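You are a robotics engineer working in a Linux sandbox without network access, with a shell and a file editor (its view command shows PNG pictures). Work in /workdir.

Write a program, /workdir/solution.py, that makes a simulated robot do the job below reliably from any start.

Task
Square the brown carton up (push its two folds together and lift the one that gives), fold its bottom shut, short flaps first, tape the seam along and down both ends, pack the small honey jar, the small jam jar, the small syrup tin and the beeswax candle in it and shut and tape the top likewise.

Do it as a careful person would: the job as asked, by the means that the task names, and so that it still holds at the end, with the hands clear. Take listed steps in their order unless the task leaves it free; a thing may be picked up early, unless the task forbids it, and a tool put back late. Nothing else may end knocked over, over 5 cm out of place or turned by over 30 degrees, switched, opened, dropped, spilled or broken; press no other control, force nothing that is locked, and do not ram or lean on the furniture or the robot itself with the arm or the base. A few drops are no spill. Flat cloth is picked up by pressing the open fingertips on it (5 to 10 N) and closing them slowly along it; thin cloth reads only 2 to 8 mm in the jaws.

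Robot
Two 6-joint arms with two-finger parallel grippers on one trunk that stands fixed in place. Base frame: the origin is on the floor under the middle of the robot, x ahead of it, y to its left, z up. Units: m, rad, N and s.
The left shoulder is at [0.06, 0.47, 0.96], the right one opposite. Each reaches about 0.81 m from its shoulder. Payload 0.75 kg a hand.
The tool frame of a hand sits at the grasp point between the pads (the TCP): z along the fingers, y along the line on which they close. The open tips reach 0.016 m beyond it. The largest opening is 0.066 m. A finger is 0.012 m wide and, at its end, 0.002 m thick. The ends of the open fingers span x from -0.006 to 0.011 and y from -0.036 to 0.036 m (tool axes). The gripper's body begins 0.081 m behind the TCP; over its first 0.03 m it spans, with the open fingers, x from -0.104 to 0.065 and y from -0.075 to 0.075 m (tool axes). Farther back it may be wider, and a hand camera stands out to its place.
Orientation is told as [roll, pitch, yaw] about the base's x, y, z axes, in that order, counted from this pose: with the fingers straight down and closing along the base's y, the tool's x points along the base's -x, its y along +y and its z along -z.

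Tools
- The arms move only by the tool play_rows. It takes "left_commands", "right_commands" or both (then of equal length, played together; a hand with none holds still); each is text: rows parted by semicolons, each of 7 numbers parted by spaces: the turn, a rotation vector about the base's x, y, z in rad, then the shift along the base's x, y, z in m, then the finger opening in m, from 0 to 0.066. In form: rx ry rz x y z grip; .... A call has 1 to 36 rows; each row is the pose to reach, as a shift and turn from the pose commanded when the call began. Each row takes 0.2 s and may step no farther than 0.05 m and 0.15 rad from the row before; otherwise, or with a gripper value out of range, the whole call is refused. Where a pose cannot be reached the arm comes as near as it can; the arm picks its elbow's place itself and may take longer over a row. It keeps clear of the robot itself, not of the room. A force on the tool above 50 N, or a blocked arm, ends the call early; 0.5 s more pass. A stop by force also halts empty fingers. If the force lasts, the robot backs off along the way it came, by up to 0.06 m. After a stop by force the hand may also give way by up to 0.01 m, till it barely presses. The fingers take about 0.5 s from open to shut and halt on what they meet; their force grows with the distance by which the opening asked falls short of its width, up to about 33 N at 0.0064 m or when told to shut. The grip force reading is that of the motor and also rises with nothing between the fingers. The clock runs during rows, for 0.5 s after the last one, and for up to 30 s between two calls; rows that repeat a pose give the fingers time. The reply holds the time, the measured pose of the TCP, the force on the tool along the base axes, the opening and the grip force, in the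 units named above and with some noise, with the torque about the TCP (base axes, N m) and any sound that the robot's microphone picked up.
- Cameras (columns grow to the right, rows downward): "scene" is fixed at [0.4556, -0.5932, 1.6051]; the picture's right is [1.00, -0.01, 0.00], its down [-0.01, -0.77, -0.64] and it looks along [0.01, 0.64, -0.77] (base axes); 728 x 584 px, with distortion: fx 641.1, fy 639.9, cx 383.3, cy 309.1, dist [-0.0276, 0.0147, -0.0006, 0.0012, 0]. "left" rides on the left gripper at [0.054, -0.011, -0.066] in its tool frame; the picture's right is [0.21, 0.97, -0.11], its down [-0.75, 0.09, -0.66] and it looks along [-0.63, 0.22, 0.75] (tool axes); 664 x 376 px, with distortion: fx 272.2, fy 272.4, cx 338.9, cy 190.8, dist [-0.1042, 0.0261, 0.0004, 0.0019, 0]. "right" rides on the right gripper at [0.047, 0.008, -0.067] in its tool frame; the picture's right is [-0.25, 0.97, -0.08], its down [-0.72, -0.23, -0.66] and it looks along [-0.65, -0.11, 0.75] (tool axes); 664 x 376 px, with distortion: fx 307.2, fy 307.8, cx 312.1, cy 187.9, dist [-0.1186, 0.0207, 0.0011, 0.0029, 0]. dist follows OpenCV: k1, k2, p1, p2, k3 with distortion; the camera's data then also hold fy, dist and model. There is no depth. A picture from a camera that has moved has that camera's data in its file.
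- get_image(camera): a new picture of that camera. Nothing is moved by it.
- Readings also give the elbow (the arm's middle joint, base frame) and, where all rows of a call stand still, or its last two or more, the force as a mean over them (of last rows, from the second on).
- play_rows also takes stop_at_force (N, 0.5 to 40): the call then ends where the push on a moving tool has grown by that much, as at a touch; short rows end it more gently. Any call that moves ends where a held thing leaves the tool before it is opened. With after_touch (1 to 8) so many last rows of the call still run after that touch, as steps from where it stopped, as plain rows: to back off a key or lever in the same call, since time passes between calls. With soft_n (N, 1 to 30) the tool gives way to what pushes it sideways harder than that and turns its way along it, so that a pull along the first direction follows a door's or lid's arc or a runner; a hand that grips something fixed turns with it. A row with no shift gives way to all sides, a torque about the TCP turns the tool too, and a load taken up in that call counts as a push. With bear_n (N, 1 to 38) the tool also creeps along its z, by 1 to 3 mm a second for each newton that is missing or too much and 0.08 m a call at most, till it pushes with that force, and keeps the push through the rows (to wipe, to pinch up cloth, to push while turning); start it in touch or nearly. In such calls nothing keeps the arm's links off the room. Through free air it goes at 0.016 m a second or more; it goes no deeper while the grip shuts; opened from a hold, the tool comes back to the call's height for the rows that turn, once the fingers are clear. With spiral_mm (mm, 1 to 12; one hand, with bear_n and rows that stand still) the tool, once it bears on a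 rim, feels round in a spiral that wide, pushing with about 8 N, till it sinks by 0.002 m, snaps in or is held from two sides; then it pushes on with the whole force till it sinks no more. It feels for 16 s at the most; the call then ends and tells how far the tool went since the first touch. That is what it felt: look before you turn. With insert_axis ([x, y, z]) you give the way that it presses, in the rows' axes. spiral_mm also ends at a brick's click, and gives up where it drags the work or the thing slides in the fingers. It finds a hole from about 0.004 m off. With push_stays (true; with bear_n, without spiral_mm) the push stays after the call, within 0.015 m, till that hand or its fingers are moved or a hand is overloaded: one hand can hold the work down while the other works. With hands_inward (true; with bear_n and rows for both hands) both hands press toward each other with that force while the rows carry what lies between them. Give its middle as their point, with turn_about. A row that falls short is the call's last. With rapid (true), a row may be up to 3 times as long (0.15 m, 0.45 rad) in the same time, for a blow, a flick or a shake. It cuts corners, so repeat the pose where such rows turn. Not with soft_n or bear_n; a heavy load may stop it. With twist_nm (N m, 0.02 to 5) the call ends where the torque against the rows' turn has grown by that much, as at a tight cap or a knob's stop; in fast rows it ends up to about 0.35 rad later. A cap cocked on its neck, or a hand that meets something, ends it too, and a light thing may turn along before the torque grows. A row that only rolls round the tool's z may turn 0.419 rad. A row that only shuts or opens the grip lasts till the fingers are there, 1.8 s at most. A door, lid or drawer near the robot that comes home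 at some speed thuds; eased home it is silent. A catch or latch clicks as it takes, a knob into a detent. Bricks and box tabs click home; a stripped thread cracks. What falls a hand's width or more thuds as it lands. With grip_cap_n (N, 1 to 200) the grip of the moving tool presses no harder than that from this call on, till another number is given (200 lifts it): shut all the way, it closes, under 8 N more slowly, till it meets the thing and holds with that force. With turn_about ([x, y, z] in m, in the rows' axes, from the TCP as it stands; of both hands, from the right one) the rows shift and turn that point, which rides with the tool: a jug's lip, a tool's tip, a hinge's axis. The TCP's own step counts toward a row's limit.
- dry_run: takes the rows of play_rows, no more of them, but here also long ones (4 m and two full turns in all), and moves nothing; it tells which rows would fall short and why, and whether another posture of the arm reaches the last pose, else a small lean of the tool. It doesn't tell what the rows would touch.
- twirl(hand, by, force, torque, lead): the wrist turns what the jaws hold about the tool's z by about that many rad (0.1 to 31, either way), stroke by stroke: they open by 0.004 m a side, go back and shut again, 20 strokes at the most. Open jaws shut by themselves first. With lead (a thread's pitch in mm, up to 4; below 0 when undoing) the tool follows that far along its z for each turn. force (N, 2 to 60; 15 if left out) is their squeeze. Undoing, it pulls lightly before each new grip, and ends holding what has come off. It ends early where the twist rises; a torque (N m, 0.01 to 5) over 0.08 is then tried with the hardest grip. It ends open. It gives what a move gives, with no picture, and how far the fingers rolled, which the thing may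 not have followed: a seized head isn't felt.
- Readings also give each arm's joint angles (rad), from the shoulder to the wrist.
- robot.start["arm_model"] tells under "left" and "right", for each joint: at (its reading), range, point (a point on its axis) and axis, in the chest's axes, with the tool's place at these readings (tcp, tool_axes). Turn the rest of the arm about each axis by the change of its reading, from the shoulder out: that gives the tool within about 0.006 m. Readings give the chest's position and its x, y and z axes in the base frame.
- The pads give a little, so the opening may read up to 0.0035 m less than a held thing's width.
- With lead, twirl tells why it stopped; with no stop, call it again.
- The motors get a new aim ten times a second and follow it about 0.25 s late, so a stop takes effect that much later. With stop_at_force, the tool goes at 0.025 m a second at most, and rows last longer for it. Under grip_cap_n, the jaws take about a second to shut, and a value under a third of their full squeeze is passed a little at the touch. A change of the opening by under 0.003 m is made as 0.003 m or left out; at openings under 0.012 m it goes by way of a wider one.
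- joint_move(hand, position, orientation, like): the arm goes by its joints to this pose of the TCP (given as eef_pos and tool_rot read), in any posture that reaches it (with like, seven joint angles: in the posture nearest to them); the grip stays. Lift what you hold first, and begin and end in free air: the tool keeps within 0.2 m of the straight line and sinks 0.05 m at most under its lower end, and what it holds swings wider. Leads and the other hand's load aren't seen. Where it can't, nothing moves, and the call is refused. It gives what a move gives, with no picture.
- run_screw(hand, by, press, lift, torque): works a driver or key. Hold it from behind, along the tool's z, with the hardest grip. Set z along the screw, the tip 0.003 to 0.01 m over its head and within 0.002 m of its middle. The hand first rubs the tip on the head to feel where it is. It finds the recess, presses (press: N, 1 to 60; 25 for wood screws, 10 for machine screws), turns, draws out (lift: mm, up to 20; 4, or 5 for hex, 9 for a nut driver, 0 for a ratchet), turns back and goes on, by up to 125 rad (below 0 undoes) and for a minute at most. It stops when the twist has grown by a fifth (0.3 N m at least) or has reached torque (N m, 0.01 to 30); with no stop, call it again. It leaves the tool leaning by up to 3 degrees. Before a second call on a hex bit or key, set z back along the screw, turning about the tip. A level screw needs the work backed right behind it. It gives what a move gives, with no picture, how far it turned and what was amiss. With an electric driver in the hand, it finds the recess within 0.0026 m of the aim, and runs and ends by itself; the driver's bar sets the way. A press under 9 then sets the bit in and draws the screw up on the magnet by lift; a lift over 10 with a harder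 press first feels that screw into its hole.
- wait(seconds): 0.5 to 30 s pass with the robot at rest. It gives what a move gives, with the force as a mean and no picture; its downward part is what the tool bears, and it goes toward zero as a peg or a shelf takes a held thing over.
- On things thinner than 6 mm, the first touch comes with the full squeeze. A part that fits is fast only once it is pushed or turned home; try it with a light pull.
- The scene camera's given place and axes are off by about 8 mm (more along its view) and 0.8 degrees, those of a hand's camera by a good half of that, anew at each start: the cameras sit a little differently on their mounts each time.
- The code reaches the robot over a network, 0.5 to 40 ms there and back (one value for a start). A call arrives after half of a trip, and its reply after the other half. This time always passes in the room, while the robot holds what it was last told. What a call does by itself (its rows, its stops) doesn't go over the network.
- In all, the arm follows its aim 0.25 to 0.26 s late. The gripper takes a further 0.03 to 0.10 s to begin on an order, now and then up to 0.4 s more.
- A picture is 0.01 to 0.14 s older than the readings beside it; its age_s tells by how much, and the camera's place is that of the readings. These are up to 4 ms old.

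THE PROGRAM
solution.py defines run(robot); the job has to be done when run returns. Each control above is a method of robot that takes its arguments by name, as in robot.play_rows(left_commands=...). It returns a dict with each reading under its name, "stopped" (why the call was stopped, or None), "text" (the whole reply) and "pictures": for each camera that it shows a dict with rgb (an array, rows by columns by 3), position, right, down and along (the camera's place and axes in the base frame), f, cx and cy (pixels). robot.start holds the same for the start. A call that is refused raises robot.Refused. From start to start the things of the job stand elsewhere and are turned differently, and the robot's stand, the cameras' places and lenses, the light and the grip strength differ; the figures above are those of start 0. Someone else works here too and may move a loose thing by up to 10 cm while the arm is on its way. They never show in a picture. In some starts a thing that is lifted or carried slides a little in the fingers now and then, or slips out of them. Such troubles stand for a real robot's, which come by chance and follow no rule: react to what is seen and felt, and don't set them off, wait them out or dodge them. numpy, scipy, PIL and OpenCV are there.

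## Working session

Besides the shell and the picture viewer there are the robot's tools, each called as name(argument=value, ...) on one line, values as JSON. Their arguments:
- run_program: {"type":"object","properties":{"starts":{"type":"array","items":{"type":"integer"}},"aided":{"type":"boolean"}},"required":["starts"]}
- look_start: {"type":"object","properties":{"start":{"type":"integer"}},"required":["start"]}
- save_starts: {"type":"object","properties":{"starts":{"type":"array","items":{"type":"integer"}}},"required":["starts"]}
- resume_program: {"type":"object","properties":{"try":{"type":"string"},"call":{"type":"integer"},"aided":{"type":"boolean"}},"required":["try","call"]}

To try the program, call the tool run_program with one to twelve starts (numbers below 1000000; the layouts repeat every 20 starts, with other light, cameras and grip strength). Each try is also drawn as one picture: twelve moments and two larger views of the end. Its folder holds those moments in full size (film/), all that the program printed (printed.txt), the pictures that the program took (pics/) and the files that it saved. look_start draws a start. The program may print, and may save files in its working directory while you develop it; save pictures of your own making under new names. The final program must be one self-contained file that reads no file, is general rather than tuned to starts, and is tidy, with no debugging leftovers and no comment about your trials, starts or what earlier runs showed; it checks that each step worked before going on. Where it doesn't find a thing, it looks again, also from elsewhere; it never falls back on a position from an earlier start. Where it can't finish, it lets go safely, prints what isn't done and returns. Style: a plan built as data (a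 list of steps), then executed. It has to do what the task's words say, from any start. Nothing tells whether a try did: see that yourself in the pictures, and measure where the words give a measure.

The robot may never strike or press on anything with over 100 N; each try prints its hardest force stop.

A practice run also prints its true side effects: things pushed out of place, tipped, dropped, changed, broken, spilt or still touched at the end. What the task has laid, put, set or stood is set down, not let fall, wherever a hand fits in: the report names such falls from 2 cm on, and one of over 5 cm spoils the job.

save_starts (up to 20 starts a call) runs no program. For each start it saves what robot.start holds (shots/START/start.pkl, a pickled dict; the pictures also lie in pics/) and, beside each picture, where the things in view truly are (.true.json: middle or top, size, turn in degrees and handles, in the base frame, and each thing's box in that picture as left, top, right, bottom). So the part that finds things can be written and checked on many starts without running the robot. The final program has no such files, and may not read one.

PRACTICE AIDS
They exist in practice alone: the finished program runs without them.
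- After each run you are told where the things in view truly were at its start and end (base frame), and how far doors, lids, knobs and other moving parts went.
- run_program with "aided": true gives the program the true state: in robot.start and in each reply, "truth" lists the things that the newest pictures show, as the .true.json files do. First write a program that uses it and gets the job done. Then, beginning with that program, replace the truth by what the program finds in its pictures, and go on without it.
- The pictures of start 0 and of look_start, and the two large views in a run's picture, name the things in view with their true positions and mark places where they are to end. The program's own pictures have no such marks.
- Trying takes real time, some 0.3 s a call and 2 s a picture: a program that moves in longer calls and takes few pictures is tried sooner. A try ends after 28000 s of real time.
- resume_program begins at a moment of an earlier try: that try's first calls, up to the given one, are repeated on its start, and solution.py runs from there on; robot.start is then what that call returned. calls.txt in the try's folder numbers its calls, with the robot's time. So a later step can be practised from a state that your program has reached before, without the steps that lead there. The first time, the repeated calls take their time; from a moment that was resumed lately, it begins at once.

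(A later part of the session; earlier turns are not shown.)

```bash
cd /workdir/dev; wc -l p*.py; cat p8_plan.py
```

```text
   304 p0_core.py
    73 p1_sight.py
   150 p2_flat.py
   317 p3_things.py
   188 p4_carton.py
    87 p5_robot.py
   322 p6_work.py
   653 p7_job.py
    50 p8_plan.py
    14 plot.py
  2158 total


# ---------------------------------------------------------------- the plan

Step = collections.namedtuple("Step", "name act check tries", defaults=(None, 3))
# Ranges of a flap's angle.
UP, OUT, HALF_DOWN, DOWN_IN = (-45, 30), (-45, 3), (32, 100), (68, 140)


def make_plan(job):
    def shutting(face):
        return [Step(f"fold the {face}'s first short flap", job.fold_first, partial(job.expect, 6, UP, DOWN_IN, UP)),
                Step(f"fold the {face}'s other flaps", job.fold_long, partial(job.expect, 6, HALF_DOWN, DOWN_IN, HALF_DOWN, DOWN_IN)),
                Step(f"tape the {face}", job.tape, job.check_tape)]

    return [Step("find the carton, the things and the tape gun", job.survey),
            Step("square the carton up", job.square_up, partial(job.expect, 60), len(SQUEEZES)),
            Step("stand the carton bottom up", job.stand_up, partial(job.expect, 50)),
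            *shutting("bottom"),
            Step("turn the carton over", job.turn_over, partial(job.expect, 8, UP, UP, UP, UP)),
            Step("bend the top's long flaps out", job.flare, partial(job.expect, 8, OUT, UP, OUT, UP)),
            *(Step(f"pack the {item.name}", partial(job.pack, item), partial(job.check_packed, item)) for item in job.items),
            *shutting("top"),
            Step("take the hands clear", job.clear_hands)]


def succeeds(job, name, *actions):
    """Runs the actions till one of them fails, and tells what went wrong."""
    try:
        for action in filter(None, actions):
            action()
    except (Trouble, job.robot.Refused, ValueError) as trouble:
        print(f"Could not {name}: {trouble}"); note("TROUBLE", name, [f.lineno for f in traceback.extract_tb(trouble.__traceback__)][1:-1], str(trouble)[:90])
        return False
    return True


def carry_out(job, step):
    for job.attempt in range(step.tries):
        if succeeds(job, step.name, step.act, step.check):
            return True
        if not any(succeeds(job, "take the hands clear", job.clear_hands) for _ in range(3)):
            break
    return False


def run(robot):
    job = Job(robot)
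    undone = list(itertools.dropwhile(partial(carry_out, job), make_plan(job)))
    print("Not done: " + "; ".join(step.name for step in undone) if undone else "The job is done.")
```

```bash
cd /workdir/dev; sed -n 1,330p p7_job.py
```

```text
# ---------------------------------------------------------------- the job

# Where the carton is worked on: the azimuth of its seam, and the y and the least x of its middle.
MIDWAY, ACROSS, ASLANT, DRAWN_IN = (90, 0.0, 0.41), (90, -0.04, 0.41), (133, -0.07, 0.41), (128, -0.08, 0.35)
# For each try at the flat carton: the push on its folds, and how much higher than usual the left and the right hand meet them.
SQUEEZES = ((22, -0.001, 0), (26, -0.002, 0.002), (26, 0, -0.002), (30, -0.003, 0), (30, 0.001, 0.003))
# The posture in which the right wrist bends through to its other side, with the gun hanging nose down.
GUN_UP = vec(0.0, -0.05, 1.85, 0, 0.3, -0.5)
GUN_READY = GUN_UP * (1, 1, 1, 1, -1, 1)
# Stations of the gun's roller: y along the seam, z over the top, and by how many degrees the handle leads.
WALL = HALF_LENGTH + 0.014
BESIDE_WALL = (-WALL - 0.03, -0.036, -50)
ROUND_EDGE = [(-WALL - 0.012, 0.016, -45), (-WALL + 0.003, 0.038, -20), (-0.107, 0.036, 0)]
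# Places in the carton that the left short flap passes when it is folded in.
SLOTS = ((0.034, -0.07), (-0.03, -0.052), (0.036, 0.003), (-0.034, 0.011))


def path_of(arm, beats):
    return [point for beat in beats.values() for point in beat.get(arm, ())]


def apart(frame, other):
    """How far the carton's ends move from one frame to the other."""
    return max(norm(frame @ end - other @ end) for end in (Y * HALF_LENGTH, Y * -HALF_LENGTH))


def standing(frame, shear=0.0, on_flaps=True):
    carton = Carton(np.r_[frame.p, rad(heading(frame.R[:, 0]))])
    carton.shear[0], carton.on_flaps = rad(shear), on_flaps
    return carton


class Job(Worker):

    def __init__(self, robot):
        super().__init__(robot)
        self.packed, self.give, self.tape_aim = {}, 0.0, 0.0
        self.views, self.inspected = [], None

    def workplace(self, azimuth, y, least_x=0.41):
        """A frame on the table for the carton, its seam at this azimuth, as near to the robot as the table's edge allows."""
        for x in np.arange(least_x, 0.53, 0.005):
            frame = Pose((x, y, self.level), spin(Z, azimuth - 90))
            if self.table.distance(frame @ ring(0.095, -0.1)).max() < 0:
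                break
        return frame

    def squaring(self, x, stop_turn=0, pry_turn=0, pry_tilt=32):
        """The moves that open the flat carton out; x is where along the folds the hands work."""
        left, right = self.arms
        frame = self.flat.frame @ Pose(X * x)

        def stop(y, z):
            return frame @ Pose((0, y, z), aim(-90 + stop_turn, 42, -90))

        def pry(y, z, angle=0):
            return frame @ Pose((0, y, z), aim(90 + pry_turn, np.interp(angle, (55, 116), (32, pry_tilt)), 90)) @ Pose(Y * OPEN / 2)

        def lift(*stages):
            return [pry(-0.12 - radius * math.cos(rad(angle)), CARD + radius * math.sin(rad(angle)), angle) for angle, radius in stages]

        return {"ready": {left: [(stop(0.127, 0.03), 0.0)], right: [(pry(-0.296, 0.03), OPEN)]},
                "down": {left: [stop(0.127, 0.002)], right: [pry(-0.296, 0.0102)]},
                "touch": {left: [stop(0.122, 0.002)], right: [pry(-0.289, 0.0102)]},
                "crack": {left: [stop(0.122, 0.002)], right: lift((8, 0.169), (16, 0.169), (24, 0.169))},
                "lift": {left: [stop(0.123, 0.002)], right: lift((40, 0.169), (55, 0.169))},
                "erect": {left: [stop(0.125, 0.001)], right: lift((70, 0.16), (82, 0.159), (96, 0.158))},
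                "give way": {left: [stop(0.155, 0.04), (stop(0.27, 0.12), OPEN)]},
                "overbend": {right: lift((106, 0.157), (116, 0.157), (125, 0.159), (131, 0.161), (131, 0.161), (131, 0.161),
                                         (122, 0.17), (109, 0.176), (96, 0.18), (88, 0.21))}}

    def crack_open(self, beats, force, *rises):
        """Pushes the folds together at the level of their creases and lifts the right one, if it gives."""
        left, right = self.arms

        def squeeze(name, push):
            inward = {left: -self.flat.frame.R[:, 1], right: unit(beats[name][left][-1].p - beats[name][right][-1] @ (Y * -OPEN / 2))}
            self.go({arm: [arm.pressing(pose, (inward[arm] - Z * 0.18) * push) + Z * trims[arm] for pose in path + path[-1:]]
                     for arm, path in beats[name].items()}, step=0.007); self.say(name, F=self.flat.frame)
            return ((left.pose.p - right.pose @ (Y * -OPEN / 2)) @ self.flat.frame.R)[1:]

        trims = dict(zip(self.arms, rises))
        for name, push in [("down", 0)] * 2 + [("touch", 0)] * 2:
            squeeze(name, push)
            for arm, rise in zip(self.arms, rises):
                trims[arm] += 0.8 * (beats[name][arm][0].p[2] + rise - arm.pose.p[2])
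        squeeze("touch", 4)
        span = norm(squeeze("touch", force))
        if abs(span - 0.411) > 0.01:
            raise Trouble("a hand has missed its fold")
        given = span - norm(squeeze("crack", force)); note("span %.4f given %.4f" % (span, given))
        if given < 0.003:
            squeeze("touch", 7)
            squeeze("down", 0)
            raise Trouble("the fold does not give")
        if given > 0.022 or abs(norm(squeeze("lift", 7) - (0.24, 0)) - 0.171) > 0.009:
            raise Trouble("a hand has slipped off its fold")

    def square_up(self):
        left, right = self.arms
        if self.attempt:
            views, self.carton = self.look("scene"), None
            for arm, place in itertools.product(self.arms, (*HIGH_LOOKS[:3], REST)):
                self.travel(arm, mirrored(arm, *place), OPEN)
                views += self.look(arm)
            self.find_flat(views, 100)
        x, *pry = self.easiest(right, lambda x, *pry: path_of(right, self.squaring(x, 0, *pry)),
                               variants((0, -0.025, 0.025), (0, 12, -12, 24, -24), (32, 45, 58)))
        stop = self.easiest(left, lambda *stop: path_of(left, self.squaring(x, *stop)), variants((0, 12, -12, 24, 36)))
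        beats = self.squaring(x, *stop, *pry)
        self.make_room({arm: path_of(arm, beats) for arm in self.arms},
                       np.c_[self.flat.frame @ stroke((-0.12, 0.12, 0.02), (0.12, 0.12, 0.02), 16), [0.02] * 16])
        self.mark("parked")
        for arm, [(pose, opening)] in beats["ready"].items():
            self.travel(arm, pose, opening)
        self.crack_open(beats, *SQUEEZES[self.attempt])
        flat, self.flat.place = self.flat.frame, None
        for name, beat in list(beats.items())[5:]:
            self.go(beat, step=0.03 if name == "give way" else 0.014); self.say(name, F=flat)
        self.carton = standing(flat @ Pose(Y * -0.049), -25)
        self.carton.lying = True

    def working_room(self):
        """Balls that cover the table where the carton is worked on."""
        spots = lattice(np.linspace(-0.07, 0.07, 4), np.linspace(-0.17, 0.17, 8), [0.04]).reshape(-1, 3)
        frames = [self.workplace(*place) for place in stroke(MIDWAY, ASLANT, 3)]
        return np.vstack([np.c_[frame @ spots, np.full(len(spots), 0.045)] for frame in frames]
                         + [self.sweep(arm, path)[1] for arm, path in self.flipping(frames[0], frames[0]).items()])

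    def make_room(self, paths, *more):
        """Sets aside what stands in the way of the hands' paths, of more balls or of later work."""
        wanted = np.vstack([self.sweep(arm, path)[1] for arm, path in paths.items()] + [self.working_room(), *more])
        for item in self.in_the_way(wanted):
            if item is not self.gun:
                self.set_aside(item, wanted)

    def track(self, views):
        """Fits the model of the carton to the views; tells whether they show it."""
        fit, carton = fit_carton(self.carton, views, 4)
        if fit < 0.6 or apart(carton.frame, self.carton.frame) > 0.035:
            fit, carton = max((fit, carton), fit_carton(self.carton, views, 11), key=lambda result: result[0])
        if fit > 0.48:
            self.carton = carton
        note("fit %.2f" % fit)
        return fit > 0.48

    def inspect(self, *arms):
        """Looks at the carton, each hand toward its own end wall, and brings the model of it up to date."""
        if self.inspected == self.reply["clock"]:
            return
        target, self.views = self.carton.frame @ (Z * 0.015), []
        for distance, spread, pitch in ((0.38, 38, 45), (0.43, 55, 60)):
            for arm in arms or self.arms:
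                inward = heading(self.carton.frame.R[:, 1] * -arm.side)
                self.views += self.look_at(arm, target, distance, np.clip(heading(target - arm.shoulder), inward - spread, inward + spread), pitch)
            self.views += self.look("scene")
            if self.track(self.views):
                self.inspected = self.reply["clock"]
                return
        raise Trouble("the carton is not to be seen as it should be")

    def expect(self, shear, *flaps):
        """Checks that the carton is no more out of square than that, and that each flap's angle is within its range."""
        self.inspect(*(arm for arm in self.arms if not arm.has_card))
        if abs(deg(self.carton.shear[0])) > shear:
            raise Trouble("the carton is not square")
        for name, angle, (low, high) in zip(("far", "left", "near", "right"), np.degrees(self.carton.flaps), flaps):
            if not low <= angle <= high:
                raise Trouble(f"the {name} flap stands at {angle:.0f} degrees")

    def work(self, paths, step=0.012):
        """Goes along the paths at a pace fit for touching things."""
        self.go({arm: path + path[-1:] for arm, path in paths.items()}, step=step, turn=0.1); self.peek()

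    def pinch(self, arm, pose, opening, *then):
        self.travel(arm, backed(pose, 0.05), opening)
        self.go({arm: [pose, pose, *then] + [0.0] * 4}, step=0.015); self.say("pinch %.4f" % arm.width, [arm], F=self.carton.frame)
        if not arm.has_card:
            raise Trouble("the fingers missed the flap")

    def let_go(self, arm):
        self.go({arm: [0.03] * 3 + [backed(arm.goal, 0.05)]}, step=0.02)

    def stand_up(self):
        """Takes the lying carton by its upper bottom flap and tips it onto its top flaps; the hand keeps hold of it."""
        self.inspect()
        right, lying = self.right, self.carton
        foot = lying.hinge(2)[0] - Z * (2 * HALF_HEIGHT + FLAP)

        def tipping(tilt, y, azimuth):
            grip = Pose(lying.on_flap(0, 0, FLAP - 0.028, 0, -0.04) - foot, aim(90, tilt))
            start = Pose(lying.frame @ foot, table_frame(lying.place).R)
            end = self.workplace(azimuth, y) @ Pose(foot * (1, 1, 0) - lying.skew)
            path = [start.blend(end, share) @ Pose(Z * lift, spin(Y, angle - 90)) @ grip for angle, share, lift in
                    ((20, 0, 0), (35, 0.2, 0.02), (50, 0.55, 0.02), (65, 0.9, 0.015), (75, 1.05, 0.008), (83, 1.03, 0.002), (90, 1, 0))]
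            astride = Pose(lying.frame @ (grip.p + foot), path[0].R)
            return [backed(astride, 0.05), astride, *path, backed(path[-1], 0.05)]

        tilt, y, azimuth = self.easiest(right, tipping, variants((20, 10, 30, 0), (-0.04, -0.06, -0.09, -0.12), (100, 90)))
        _, astride, raised, *path, _ = tipping(tilt, y, azimuth)
        self.pinch(right, astride, OPEN, 0.016, 0.016, raised)
        self.carton = standing(self.workplace(azimuth, y) @ Pose(lying.skew * -0.65), deg(lying.shear[0]) * 0.65)
        try:
            self.work({right: path})
            self.inspect(self.left)
        except Trouble:
            self.carton = lying
            raise

    def bending(self, arm, side, path, extra=0.0):
        """Aims that move the fingertips along the path over a flap with the push that its crease takes."""
        frame = self.carton.frame
        return [arm.pressing(pose, frame.R @ self.carton.resistance(side, frame.inv() @ pose.p, extra)) for pose in path]

    def against(self, arm, hold, side, path):
        """Aims that keep the pinching hand at its hold while the other one bends a flap along the path."""
        frame = self.carton.frame
        return [arm.pressing(hold, frame.R @ self.carton.resistance(side, frame.inv() @ pose.p) * (-0.7, -0.7, 0)) for pose in path]

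    def drag(self, target, again):
        """Draws the carton over the table to the target frame by a long flap; the fuller it is, the more it trails the hand.

        The nearer hand is preferred, and when it is done again, the one whose end has stayed behind.
        """
        def preference(arm):
            end = Y * HALF_LENGTH * arm.side
            return -norm(start @ end - target @ end) if again else norm(arm.shoulder - start.p)

        carton, start = self.carton, self.carton.frame
        shares = np.linspace(0, 1 + 0.005 * len(self.packed) / max(apart(start, target), 0.06), 6)
        for arm, side in itertools.product(sorted(self.arms, key=preference), (2, 0)):
            def dragging(tilt, roll):
                path = [start.blend(target, share) @ carton.grip(side, deg(carton.flaps[side]), arm.side, tilt, roll) for share in (*shares, 1)]
                return [backed(path[0], 0.05), *path, backed(path[-1], 0.05)]

            others = [solid for number, solid in enumerate(carton.solids()) if number != 4 + side]
            choices = [choice for choice in variants((30, 40, 20, 50, 60), (0, 180)) if gap(hand_balls(dragging(*choice)[1], 0.03), others) > 0]
            with contextlib.suppress(Trouble):
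                _, *path, _ = dragging(*self.easiest(arm, dragging, choices))
                break
        else:
            raise Trouble("no hand can draw the carton to its workplace")
        self.pinch(arm, path[0], 0.03); note("easiest", "packing - drag d")
        carton.place = np.r_[target.p[:2], self.level, rad(heading(target.R[:, 0]))]
        self.work({arm: path}, step=0.01)
        self.let_go(arm)

    def bring(self, station, leeway):
        """Makes sure that the carton stands near enough to a workplace."""
        target = standing(self.workplace(*station), 0, self.carton.on_flaps).frame
        for again in range(4):
            self.inspect()
            if apart(self.carton.frame, target) < leeway + 0.003 * again:
                return
            self.drag(target, again)
        raise Trouble("the carton does not stay at its workplace")

    def fold_first(self):
        """With the right hand holding the far flap, pushes the carton square and folds the left short flap so far in that it stays down."""
        left, right = self.arms
        if not right.has_card:
            self.bring(ACROSS, 0.03)

            def gripped(tilt):
                pose = self.carton.frame @ self.carton.grip(0, deg(self.carton.flaps[0]), -1, tilt)
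                return [backed(pose, 0.05), pose]

            self.pinch(right, gripped(*self.easiest(right, gripped, variants((20, 30, 40, 48))))[1], 0.05)
        self.inspect(left)
        clearance = 0.03 + HALF_WIDTH * abs(math.tan(self.carton.shear[0]))
        carton, hold = standing(table_frame(self.carton.place) @ Pose(self.carton.skew), 0, self.carton.on_flaps), right.goal
        carton.flaps = self.carton.flaps

        def push(angle, off=0.003):
            reach, tilt, x = (np.interp(angle, (22, 60, 92, 112, 145), values) for values in
                              ((0.066, 0.066, 0.06, 0.046, 0.038), (52, 52, 62, 48, 21), (0.032, 0.028, 0.028, 0.01, 0.002)))
            return carton.frame @ Pose(carton.on_flap(1, angle, reach, off, -x), aim(-90, tilt))

        self.travel(left, push(0, clearance), OPEN)
        self.carton = carton
        self.work({left: [push(0)]})
        for angles, opening, extra in (((15, 30), OPEN, 0), ((45, 60, 75, 90), 0.056, 0), ((105, 120, 133, 145), 0.05, 0), ((145,), 0.05, 0.15)):
            path = [push(angle) for angle in angles]
            self.work({left: [(pose, opening) for pose in self.bending(left, 1, path, extra)], right: self.against(right, hold, 1, path)}, step=0.01)
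        self.work({left: [push(120), push(90), push(80, 0.04)], right: [hold]}, step=0.02)
        carton.flaps[1] = rad(84)
        self.let_go(right)

    def fold_long(self):
        """The left hand turns the far flap over the short ones, which the right hand presses down by turns; then the near flap follows."""
        left, right = self.arms
        self.bring(ACROSS, 0.05); self.mark("across")
        carton = self.carton
        frame = carton.frame

        def gripped(tilt, *angles):
            return [frame @ carton.grip(0, angle, 1, tilt, 180) for angle in angles or (0, 25, 50, 74)]

        def short(side, angle, reach, x=0.013):
            return frame @ Pose(carton.on_flap(side, angle, reach, 0.003) + X * x, spin(X, 16) @ spin(-Y, 15) @ aim(-25, 0))

        def far(turn, tilt):
            return [frame @ Pose(carton.on_flap(0, angle, 0.045, off, -0.02), aim(turn, tilt)) for angle, off in ((72, 0.05), (72, 0.003), (90, 0.003))]

        def near(turn, tilt):
            return [frame @ Pose(carton.on_flap(2, angle, np.interp(angle, (45, 90), (0.068, 0.052)), 0.003), aim(turn, tilt))
                    for angle in np.linspace(deg(carton.flaps[2]) - 15, 90, 8)]

        tilt, = self.easiest(left, gripped, variants((62, 70, 55)))
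        hold, = gripped(tilt, deg(carton.flaps[0]))
        self.pinch(left, hold, 0.04)
        first, *path = [short(3, angle, np.interp(angle, (30, 70), (0.056, 0.066)), 0.045) for angle in np.linspace(deg(carton.flaps[3]) - 30, 96, 7)]
        self.travel(right, first, 0.0)
        path.append(short(3, 96, 0.06))
        self.work({right: self.bending(right, 3, path), left: self.against(left, hold, 3, path)})
        self.work({left: gripped(tilt, 12, 24)})
        for side, angle in ((1, 40), (3, 52)):
            self.work({right: [short(4 - side, 55, 0.072), short(side, 55, 0.072), right.pressing(short(side, 92, 0.072), Z * -4)]})
            self.work({left: gripped(tilt, angle - 7, angle)})
        self.go({right: [backed(short(3, 92, 0.072), 0.11)]})
        self.work({left: gripped(tilt, 60, 74)})
        carton.flaps[[0, 1, 3]] = np.radians([72, 88, 88])
        over, *flat = far(*self.easiest(right, far, variants((103, 90, 115), (38, 45, 30))))
        self.travel(right, over)
        self.work({right: [flat[0], right.pressing(flat[0], Z * -5)]})
        self.work({left: [(*gripped(tilt, 70), 0.012)] * 2 + [backed(*gripped(tilt, 70), 0.06)]}, step=0.015)
        self.work({right: [right.pressing(flat[1], Z * -22)]})
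        carton.flaps[[0, 1, 3]] = rad(90)
```

```bash
cd /workdir/dev; sed -n 330,660p p7_job.py
```

```text
        carton.flaps[[0, 1, 3]] = rad(90)
        first, *path = near(*self.easiest(left, near, variants((-40, -25, -55), (36, 28, 20))))
        self.travel(left, first, 0.0)
        self.work({left: self.bending(left, 2, path[:3])})
        self.work({left: self.bending(left, 2, path[3:]) + [left.pressing(path[-1], Z * -9)]})
        self.go({left: [path[-1] + Z * 0.085], right: [flat[1], flat[1] + Z * 0.085]}, step=0.015)
        carton.flaps[:] = np.radians([50, 87, 50, 87]); self.peek("folded")

    # ------------------------------------------------------------ taping

    def take_gun(self):
        right = self.right

        def grasp():
            ways = [way[1:] for way in self.grasps(self.gun) if way[1] is right]
            if not ways:
                raise Trouble("the right hand cannot get at the tape gun")
            return ways[0]

        self.pick(self.gun, grasp)
        self.go({right: [self.hoisted()]}, step=0.01)
        self.travel(right, right.place(GUN_UP))
        self.swing(right, right.place(GUN_READY), GUN_READY)

    def return_gun(self):
        right = self.right
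        if right.q[4] < 0:
            self.travel(right, right.place(GUN_READY))
            self.swing(right, right.place(GUN_UP), GUN_UP)
        if self.gun.place is None:
            self.shift_gun(0)
            self.travel(right, self.hoisted()); self.gunsay("hoisted %.4f" % (right.width - self.held[right][2]), Pose())
            self.put(right, self.gun.home)

    def hoisted(self):
        """The hand's pose so high over the gun's place that its nose is free however it sags; from now on the arm allows for that."""
        right, held, home = self.right, self.held[self.right][1], self.gun.home
        right.bulk = np.vstack([carried(self.gun.balls, held @ self.gun.sagged(angle)) for angle in (0, 22, 45)])
        return home @ held.inv() + (Z * 0.17 + (right.shoulder - home.p) * (0.06, 0.06, 0))

    def straighten_gun(self, top):
        """The heavy gun sags in the jaws when it is lifted; now that it hangs, a left fingertip pushes it back by its side plate."""
        left, right = self.arms
        self.travel(right, self.gun_at(top, 0.03, 0.09, 20))
        held = self.held[right][1]

        def nudge(turn, tilt):
            return [Pose(right.pose @ held @ self.gun.sagged(angle) @ self.gun.plate, top.R @ aim(turn, tilt)) for angle in (55, 40, 25, 10, 0)]

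        first, *path = nudge(*self.easiest(left, nudge, variants((-130, -120), (75, 85, 65))))
        self.travel(left, first, 0.0); self.gunsay("sagged", top)
        self.work({left: path}, step=0.01)
        self.settle({left: path[-1]}); self.gunsay("straight", top); self.peek("settled")
        self.go({left: [backed(path[-2], 0.06)]})
        right.bulk, self.held[right], self.give = carried(self.gun.balls, held), (self.gun, held, right.width), 0.0

    def gun_at(self, top, *station):
        """The hand's pose that has the roller at the station."""
        return top @ Pose(X * self.tape_aim) @ self.gun.rolling(*station) @ self.held[self.right][1].inv()

    def roller_over(self, top):
        return top.inv() @ self.right.pose @ self.held[self.right][1] @ self.gun.roller

    def shift_gun(self, give, slide=0.0):
        """Takes note that the gun stands turned in the jaws by that much; it walks out of them a little as it turns."""
        gun, held, width = self.held[self.right]
        turn, self.give, pivot = give - self.give, give, held.inv().p
        self.held[self.right] = gun, held @ Pose(pivot, spin(Z, turn)) @ Pose(X * (slide + 0.00027 * abs(turn)) - pivot), width

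    def roll(self, top, stations, push=np.zeros(3)):
        """Takes the roller through the stations (y, z, lean) with a push; tells whether tape was heard to come off the roll.

        A push on a wall may turn the gun in the jaws; how far shows in how much they are pried apart.
        """
        right = self.right
        _, held, width = self.held[right]
        path = [right.pressing(self.gun_at(top, *station), top.R @ push, held @ self.gun.roller) for station in stations]
        self.heard = ""
        self.go({right: path + path[-1:]}, step=0.008, turn=0.07)
        self.shift_gun(math.copysign(np.interp(right.width - width, (0.0002, 0.001, 0.0042, 0.0083, 0.014), (0, 5, 16, 23.5, 32)), -stations[-1][0])); self.gunsay("roll", top)
        return "rip" in self.heard

    def run_wall(self, top, stations, force):
        """Rolls along an end wall, pressing harder till the tape is heard to take; returns the roller's y at each station."""
        inward, felt = Y * -np.sign(stations[0][0]), []
        for station in stations:
            for _ in range(9):
                give = self.give
                if self.roll(top, [station], inward * force) or force > 8:
                    break
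                force += 2 * (abs(self.give - give) < 2)
            felt.append(self.roller_over(top)[1])
        self.shift_gun(0)
        return felt

    def start_strip(self, top, force):
        """Lays the tape up the right end wall and onto the top; returns the top's frame as it was felt."""
        felt = self.run_wall(top, stroke((-WALL, -0.04, -50), (-WALL, 0.008, -50), 4), force)
        top = top @ Pose(Y * np.clip(felt[2] + WALL, -0.003, 0.012))
        self.roll(top, ROUND_EDGE)
        self.roll(top, [(-0.107, 0.012, 0)], Z * -8)
        if self.roller_over(top)[2] < 0.002:
            raise Trouble("the roller has missed the top")
        self.shift_gun(self.give, self.roller_over(top)[2] - 0.012)
        return top

    def lay_tape(self):
        """Lays one strip up the right end wall, along the seam and down the left end wall, and tears it off."""
        left, right = self.arms
        self.inspect(left)
        top = self.carton.top

        def astride(turn, tilt):
            return [top @ Pose((0, 0.02, z), aim(-90 + turn, tilt)) for z in (0.075, 0.02, 0.002)]

        def behind(tilt):
            return [top @ Pose((x, y, z), aim(-130, tilt)) for x, y, z in ((0.15, 0.06, 0.05), (0.035, -0.02, 0.03), (0.03, -0.02, 0.002))]

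        def over_stand(z):
            return next((WALL, z, lean) for lean in range(65, 0, -2) if gap(hand_balls(self.gun_at(top, WALL, z, lean), 0), [STAND]) > 0)

        self.straighten_gun(top)
        self.travel(right, self.gun_at(top, *BESIDE_WALL))
        over, lower, hold = astride(*self.easiest(left, astride, variants((0, -12), (45, 38, 30))))
        self.travel(left, over, OPEN)
        self.work({left: [lower, (hold, 0.04), left.pressing(hold, Z * -22)]})
        self.carton.flaps[:] = rad(90); self.mark("start")
        top = self.start_strip(top, 6.5)
        if "snap" in self.heard:
            self.roll(top, [*ROUND_EDGE[::-1], BESIDE_WALL])
            top = self.start_strip(top, 8.5)
        self.roll(top, stroke((-0.107, 0.012, 0), (-0.04, 0.012, 0), 3), Z * -8)
        aside, lower, hold_again = behind(*self.easiest(left, behind, variants((45, 52, 38, 60))))
        self.go({left: [hold, over, (aside, 0.0)]}, step=0.02)
        self.roll(top, stroke((-0.04, 0.012, 0), (0.095, 0.012, 28), 6), Z * -8)
        top = top @ Pose(Z * np.clip(self.roller_over(top)[2] - 0.012, -0.01, 0.003))
        self.roll(top, [(0.119, 0.012, 28)], Z * -8)
        self.roll(top, [(0.124, 0.036, 35), (WALL, 0.038, 60), (WALL + 0.015, 0.01, 65), (WALL + 0.012, -0.009, 65)])
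        self.work({left: [lower, hold_again, left.pressing(hold_again, Z * -22)]}, step=0.02)
        down = [over_stand(z) for z in (-0.007, -0.027, -0.046)]
        self.run_wall(top, down, 4.5)
        self.roll(top, [down[-1] + vec(0.024, 0, -5), (0.17, -0.04, 30), (0.17, 0.07, 30)])
        self.go({left: [hold_again, lower, aside]}, step=0.02)

    def taping_place(self):
        """The aslant workplace, drawn in as far as the gun needs to start clear of the leaflet."""
        for place in stroke(ASLANT, DRAWN_IN, 5):
            gun = standing(self.workplace(*place), 0, self.carton.on_flaps).top @ self.gun.rolling(*BESIDE_WALL)
            if gap(carried(self.gun.balls, gun), self.leaflet.solids()) > 0.03:
                break
        return place

    def tape(self):
        if not self.attempt:
            self.tape_aim = 0.005
        if self.right not in self.held:
            self.bring(self.taping_place(), 0.06 if self.carton.taped else 0.025); self.mark("aslant")
            self.travel(self.left, mirrored(self.left, *REST))
            self.take_gun(); self.mark("gun")
        self.lay_tape()
        self.carton.taped = True; self.mark("laid")
        self.return_gun()

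    def check_tape(self):
        """Checks that tape lies over the whole seam and down both ends; if it lies to one side, a next strip is aimed better."""
        self.inspect()
        taped, shown = tape_seen(self.carton, self.views)
        self.carton.taped = taped.any(axis=1).mean() > 0.6
        if self.carton.taped:
            self.tape_aim -= np.sum(taped * ACROSS_SEAM) / taped.sum()
        note("tape", "".join(".#"[int(a)] if b else " " for a, b in zip(taped[:, 12], shown[:, 12])), "aim %.4f" % self.tape_aim)
        taped, shown = taped[:, len(ACROSS_SEAM) // 2], shown[:, len(ACROSS_SEAM) // 2]
        if (shown & ~taped).any() or taped.mean() < 0.7:
            raise Trouble("the tape has gaps")

    # ------------------------------------------------------------ turning over and packing

    def flipping(self, start, end):
        """The paths on which the level fingers clamp the end walls, lift the carton and roll it half a turn."""
        stages = [(start, 0.109, 0, 0.03), (start, 0.109, 0, 0), *((start.blend(end, turn / 180), 0.195, turn, 0) for turn in range(0, 181, 15)),
                  (end, 0.082, 180, 0), (end, 0.092, 180, 0.025)]
        return {arm: [foot @ Pose((0, arm.side * (HALF_LENGTH + 0.002 + off), height),
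                                  aim(-90 * arm.side, 90 if turn < 180 else 86, 180 + arm.side * (turn - 25)))
                      for foot, height, turn, off in stages] for arm in self.arms}

    def carry(self, paths, opening, force, carton):
        """Clamps the carton between both hands at the paths' second poses and lets go of it at their last but one."""
        self.make_room(paths)
        for arm, path in paths.items():
            self.travel(arm, path[0], opening)
        self.settle({arm: path[0] for arm, path in paths.items()}, 0.003, 1)
        inward = [unit(b.p - a.p) for a, b in zip(paths[self.left], paths[self.right])][1:]
        self.work({arm: [path[1], arm.pressing(path[1], inward[0] * arm.side * force)] for arm, path in paths.items()})
        self.carton = carton
        self.work({arm: [arm.pressing(pose, way * arm.side * force) for pose, way in zip(path[1:-1], inward)] for arm, path in paths.items()})
        self.go({arm: path[-2:] for arm, path in paths.items()}, step=0.01)

    def turn_over(self):
        """Swivels the carton between the hands till both can clamp it, and rolls it onto its taped bottom."""
        self.inspect()
        if heading(self.carton.frame.R[:, 1]) > 100:
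            start, paths = self.carton.frame, {}
            for arm in self.arms:
                def swivelling(tilt, lean):
                    hand = spin(-Y, lean) @ aim(-90 * arm.side, tilt)
                    return [start.blend(Pose(start.p), share) @ Pose((0, arm.side * (HALF_LENGTH + out), 0.018), hand)
                            for share, out in ((0, 0.03), *((i / 4, 0.006) for i in range(5)), (1, 0.03))]

                paths[arm] = swivelling(*self.easiest(arm, swivelling, variants((52, 42, 32), (0, 15, -15, 30))))
            swivelled = copy.deepcopy(self.carton)
            swivelled.place[3] = 0
            self.carry(paths, OPEN, 0, swivelled)
            self.inspect(); self.mark("across")
        end = self.workplace(*MIDWAY)
        self.carry(self.flipping(table_frame(self.carton.place), end), 0.05, 10, standing(end, 0, False))

    def flare(self):
        """Bends both long flaps a little outward, so that a hand passes between them."""
        self.bring(ACROSS, 0.06)
        carton, paths = self.carton, {}
        for arm, side in zip(self.arms, (2, 0)):
            def flaring(tilt, turn):
                stages = [(angle, 0.066) for angle in (deg(carton.flaps[side]) + 22, -10, -36, -36, 5)] + [(10, 0.11)]
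                return [carton.frame @ Pose(carton.on_flap(side, *stage, -0.004), aim(turn - 90 * arm.side, tilt)) for stage in stages]

            paths[arm] = flaring(*self.easiest(arm, flaring, variants((38, 30, 44), (0, -15, -30))))
            self.travel(arm, paths[arm][0], 0.0)
        self.work(paths)
        carton.flaps[LONG_FLAPS] = rad(-11)

    def packing(self, item, limit=4.0):
        """A grasp of the item, and a frame in a free slot at which that hand can set it down."""
        floor = self.carton.frame @ Pose(Z * (1.5 * CARD - HALF_HEIGHT))
        walls = self.carton.solids()
        others = [part.solid(floor @ place) for other, place in self.packed.items() for part in other.parts]
        slots = [slot for slot in SLOTS[:2 if len(self.packed) < 2 else 4] if all(norm(place.p[:2] - slot) > 0.03 for place in self.packed.values())]
        kinds = {(arm, *grip.R[2].round(2), width): (cost, arm, grip, width) for cost, arm, grip, width in self.grasps(item)[::-1]}
        options = []
        for (cost, arm, grip, width), slot, azimuth in itertools.product(kinds.values(), slots, range(0, 360, 15)):
            place = Pose((*slot, 0), spin(Z, azimuth - heading(grip.R[:, 2])))
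            pose = floor @ place @ grip
            slack = min(ease(arm, pose + Z * rise) for rise in (0, 0.1, 0.21))
            if slack > 0.04 and gap(carried(item.balls, floor @ place), others) > 0:
                balls = np.vstack([hand_balls(pose + Z * rise, width + 0.008) for rise in np.arange(0, 0.1, 0.015)])
                strain = arm.strain(arm.joints(pose + Z * 0.21))
                tightness = 200 * max(0, 0.016 - gap(balls, walls)) + 30 * max(0, 0.005 - gap(balls, others)) + 3 * max(0, strain - 8.1)
                if tightness < limit:
                    options.append((cost + tightness + max(0, 0.3 - slack), arm, grip, width, floor, place))
        if not options:
            raise Trouble(f"no hand gets the {item.name} into the carton")
        return min(options, key=lambda option: option[0])[1:]

    def shift_for(self, plan, side):
        """Leaves the carton where it is or draws it to where the plan works out, toward that side if it can; tells whether it does."""
        here = self.carton.place
        for y in (None, *vec(0.06, 0.09, 0.02, -0.02, -0.06, -0.09) * side):
            station = (90, y) if y else None
            if station:
                self.carton.place = np.r_[self.workplace(*station).p, 0]
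            try:
                plan()
            except Trouble:
                continue
            finally:
                self.carton.place = here
            if station:
                self.bring(station, 0.02)
            return True
        return False

    def pack(self, item):
        if item in self.packed:
            return
        side = np.sign(item.place[1])
        self.inspect()
        if not any(self.shift_for(lambda: self.packing(item, limit), side) for limit in (1.2, 2.2)):
            wanted = np.c_[[self.workplace(90, 0.09 * side).p, item.frame.p], (0.15, 0.02)]
            self.shift_for(lambda: self.parking(item, wanted), -side)
            self.set_aside(item, wanted)
            self.shift_for(lambda: self.packing(item, 2.2), side)
        arm, _, _, floor, place = self.pick(item, lambda: self.packing(item))
        pose = floor @ place @ self.held[arm][1].inv()
        self.travel(self.other(arm), mirrored(self.other(arm), *REST))
        self.travel(arm, pose + Z * 0.21)
        self.go({arm: [pose + Z * 0.09] * 2}, step=0.02)
        self.settle({arm: pose + Z * 0.09}, 0.002, 2)
        self.put(arm, floor @ place)
        self.packed[item], item.home, item.place = place, item.frame, None; self.mark("put")
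        self.go({arm: [pose + Z * 0.18]})

    def check_packed(self, item):
        """Checks that the spot where the item was felt to stand lies between the carton's walls as they are now seen."""
        self.inspect()
        if np.any(np.abs(self.carton.frame.inv() @ item.home.p)[:2] > (HALF_WIDTH, HALF_LENGTH)):
            item.place = np.r_[item.home.p[:2], self.level, 0]
            del self.packed[item]
            raise Trouble(f"the {item.name} is not in the carton")

    def back_off(self, arm):
        """Takes all push off the hand, lets go of card, and draws the hand back or up from what it touches."""
        def room(shift):
            return [gap(hand_balls(arm.pose + shift * share, arm.width), self.obstacles()) for share in (0, 0.25, 0.5, 0.75, 1)]

        self.go({arm: [arm.pose] + [0.03] * 3 * arm.has_card})
        shift = max(arm.pose.R[:, 2] * -0.045 + Z * 0.01, Z * 0.05, key=lambda shift: sum(room(shift)))
        if room(shift)[0] < 0.01:
            self.go({arm: [arm.pose + shift]}, step=0.015)

    def clear_hands(self):
        """Sets down what the hands hold, looks for what they have lost and brings them to rest."""
        lost = {arm: self.held[arm] for arm in self.emptied()}
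        for arm, (thing, held, _) in lost.items():
            thing.place = np.r_[(arm.pose @ held).p[:2], self.level, 0]
            self.empty(arm)
        for arm in self.arms:
            with contextlib.suppress(Trouble):
                self.back_off(arm)
            if arm is self.right:
                self.return_gun()
            if arm in self.held:
                self.set_down(arm, self.held[arm][0].home)
            if arm in lost:
                self.seek(lost[arm][0], arm)
            self.travel(arm, mirrored(arm, *REST), OPEN)
```

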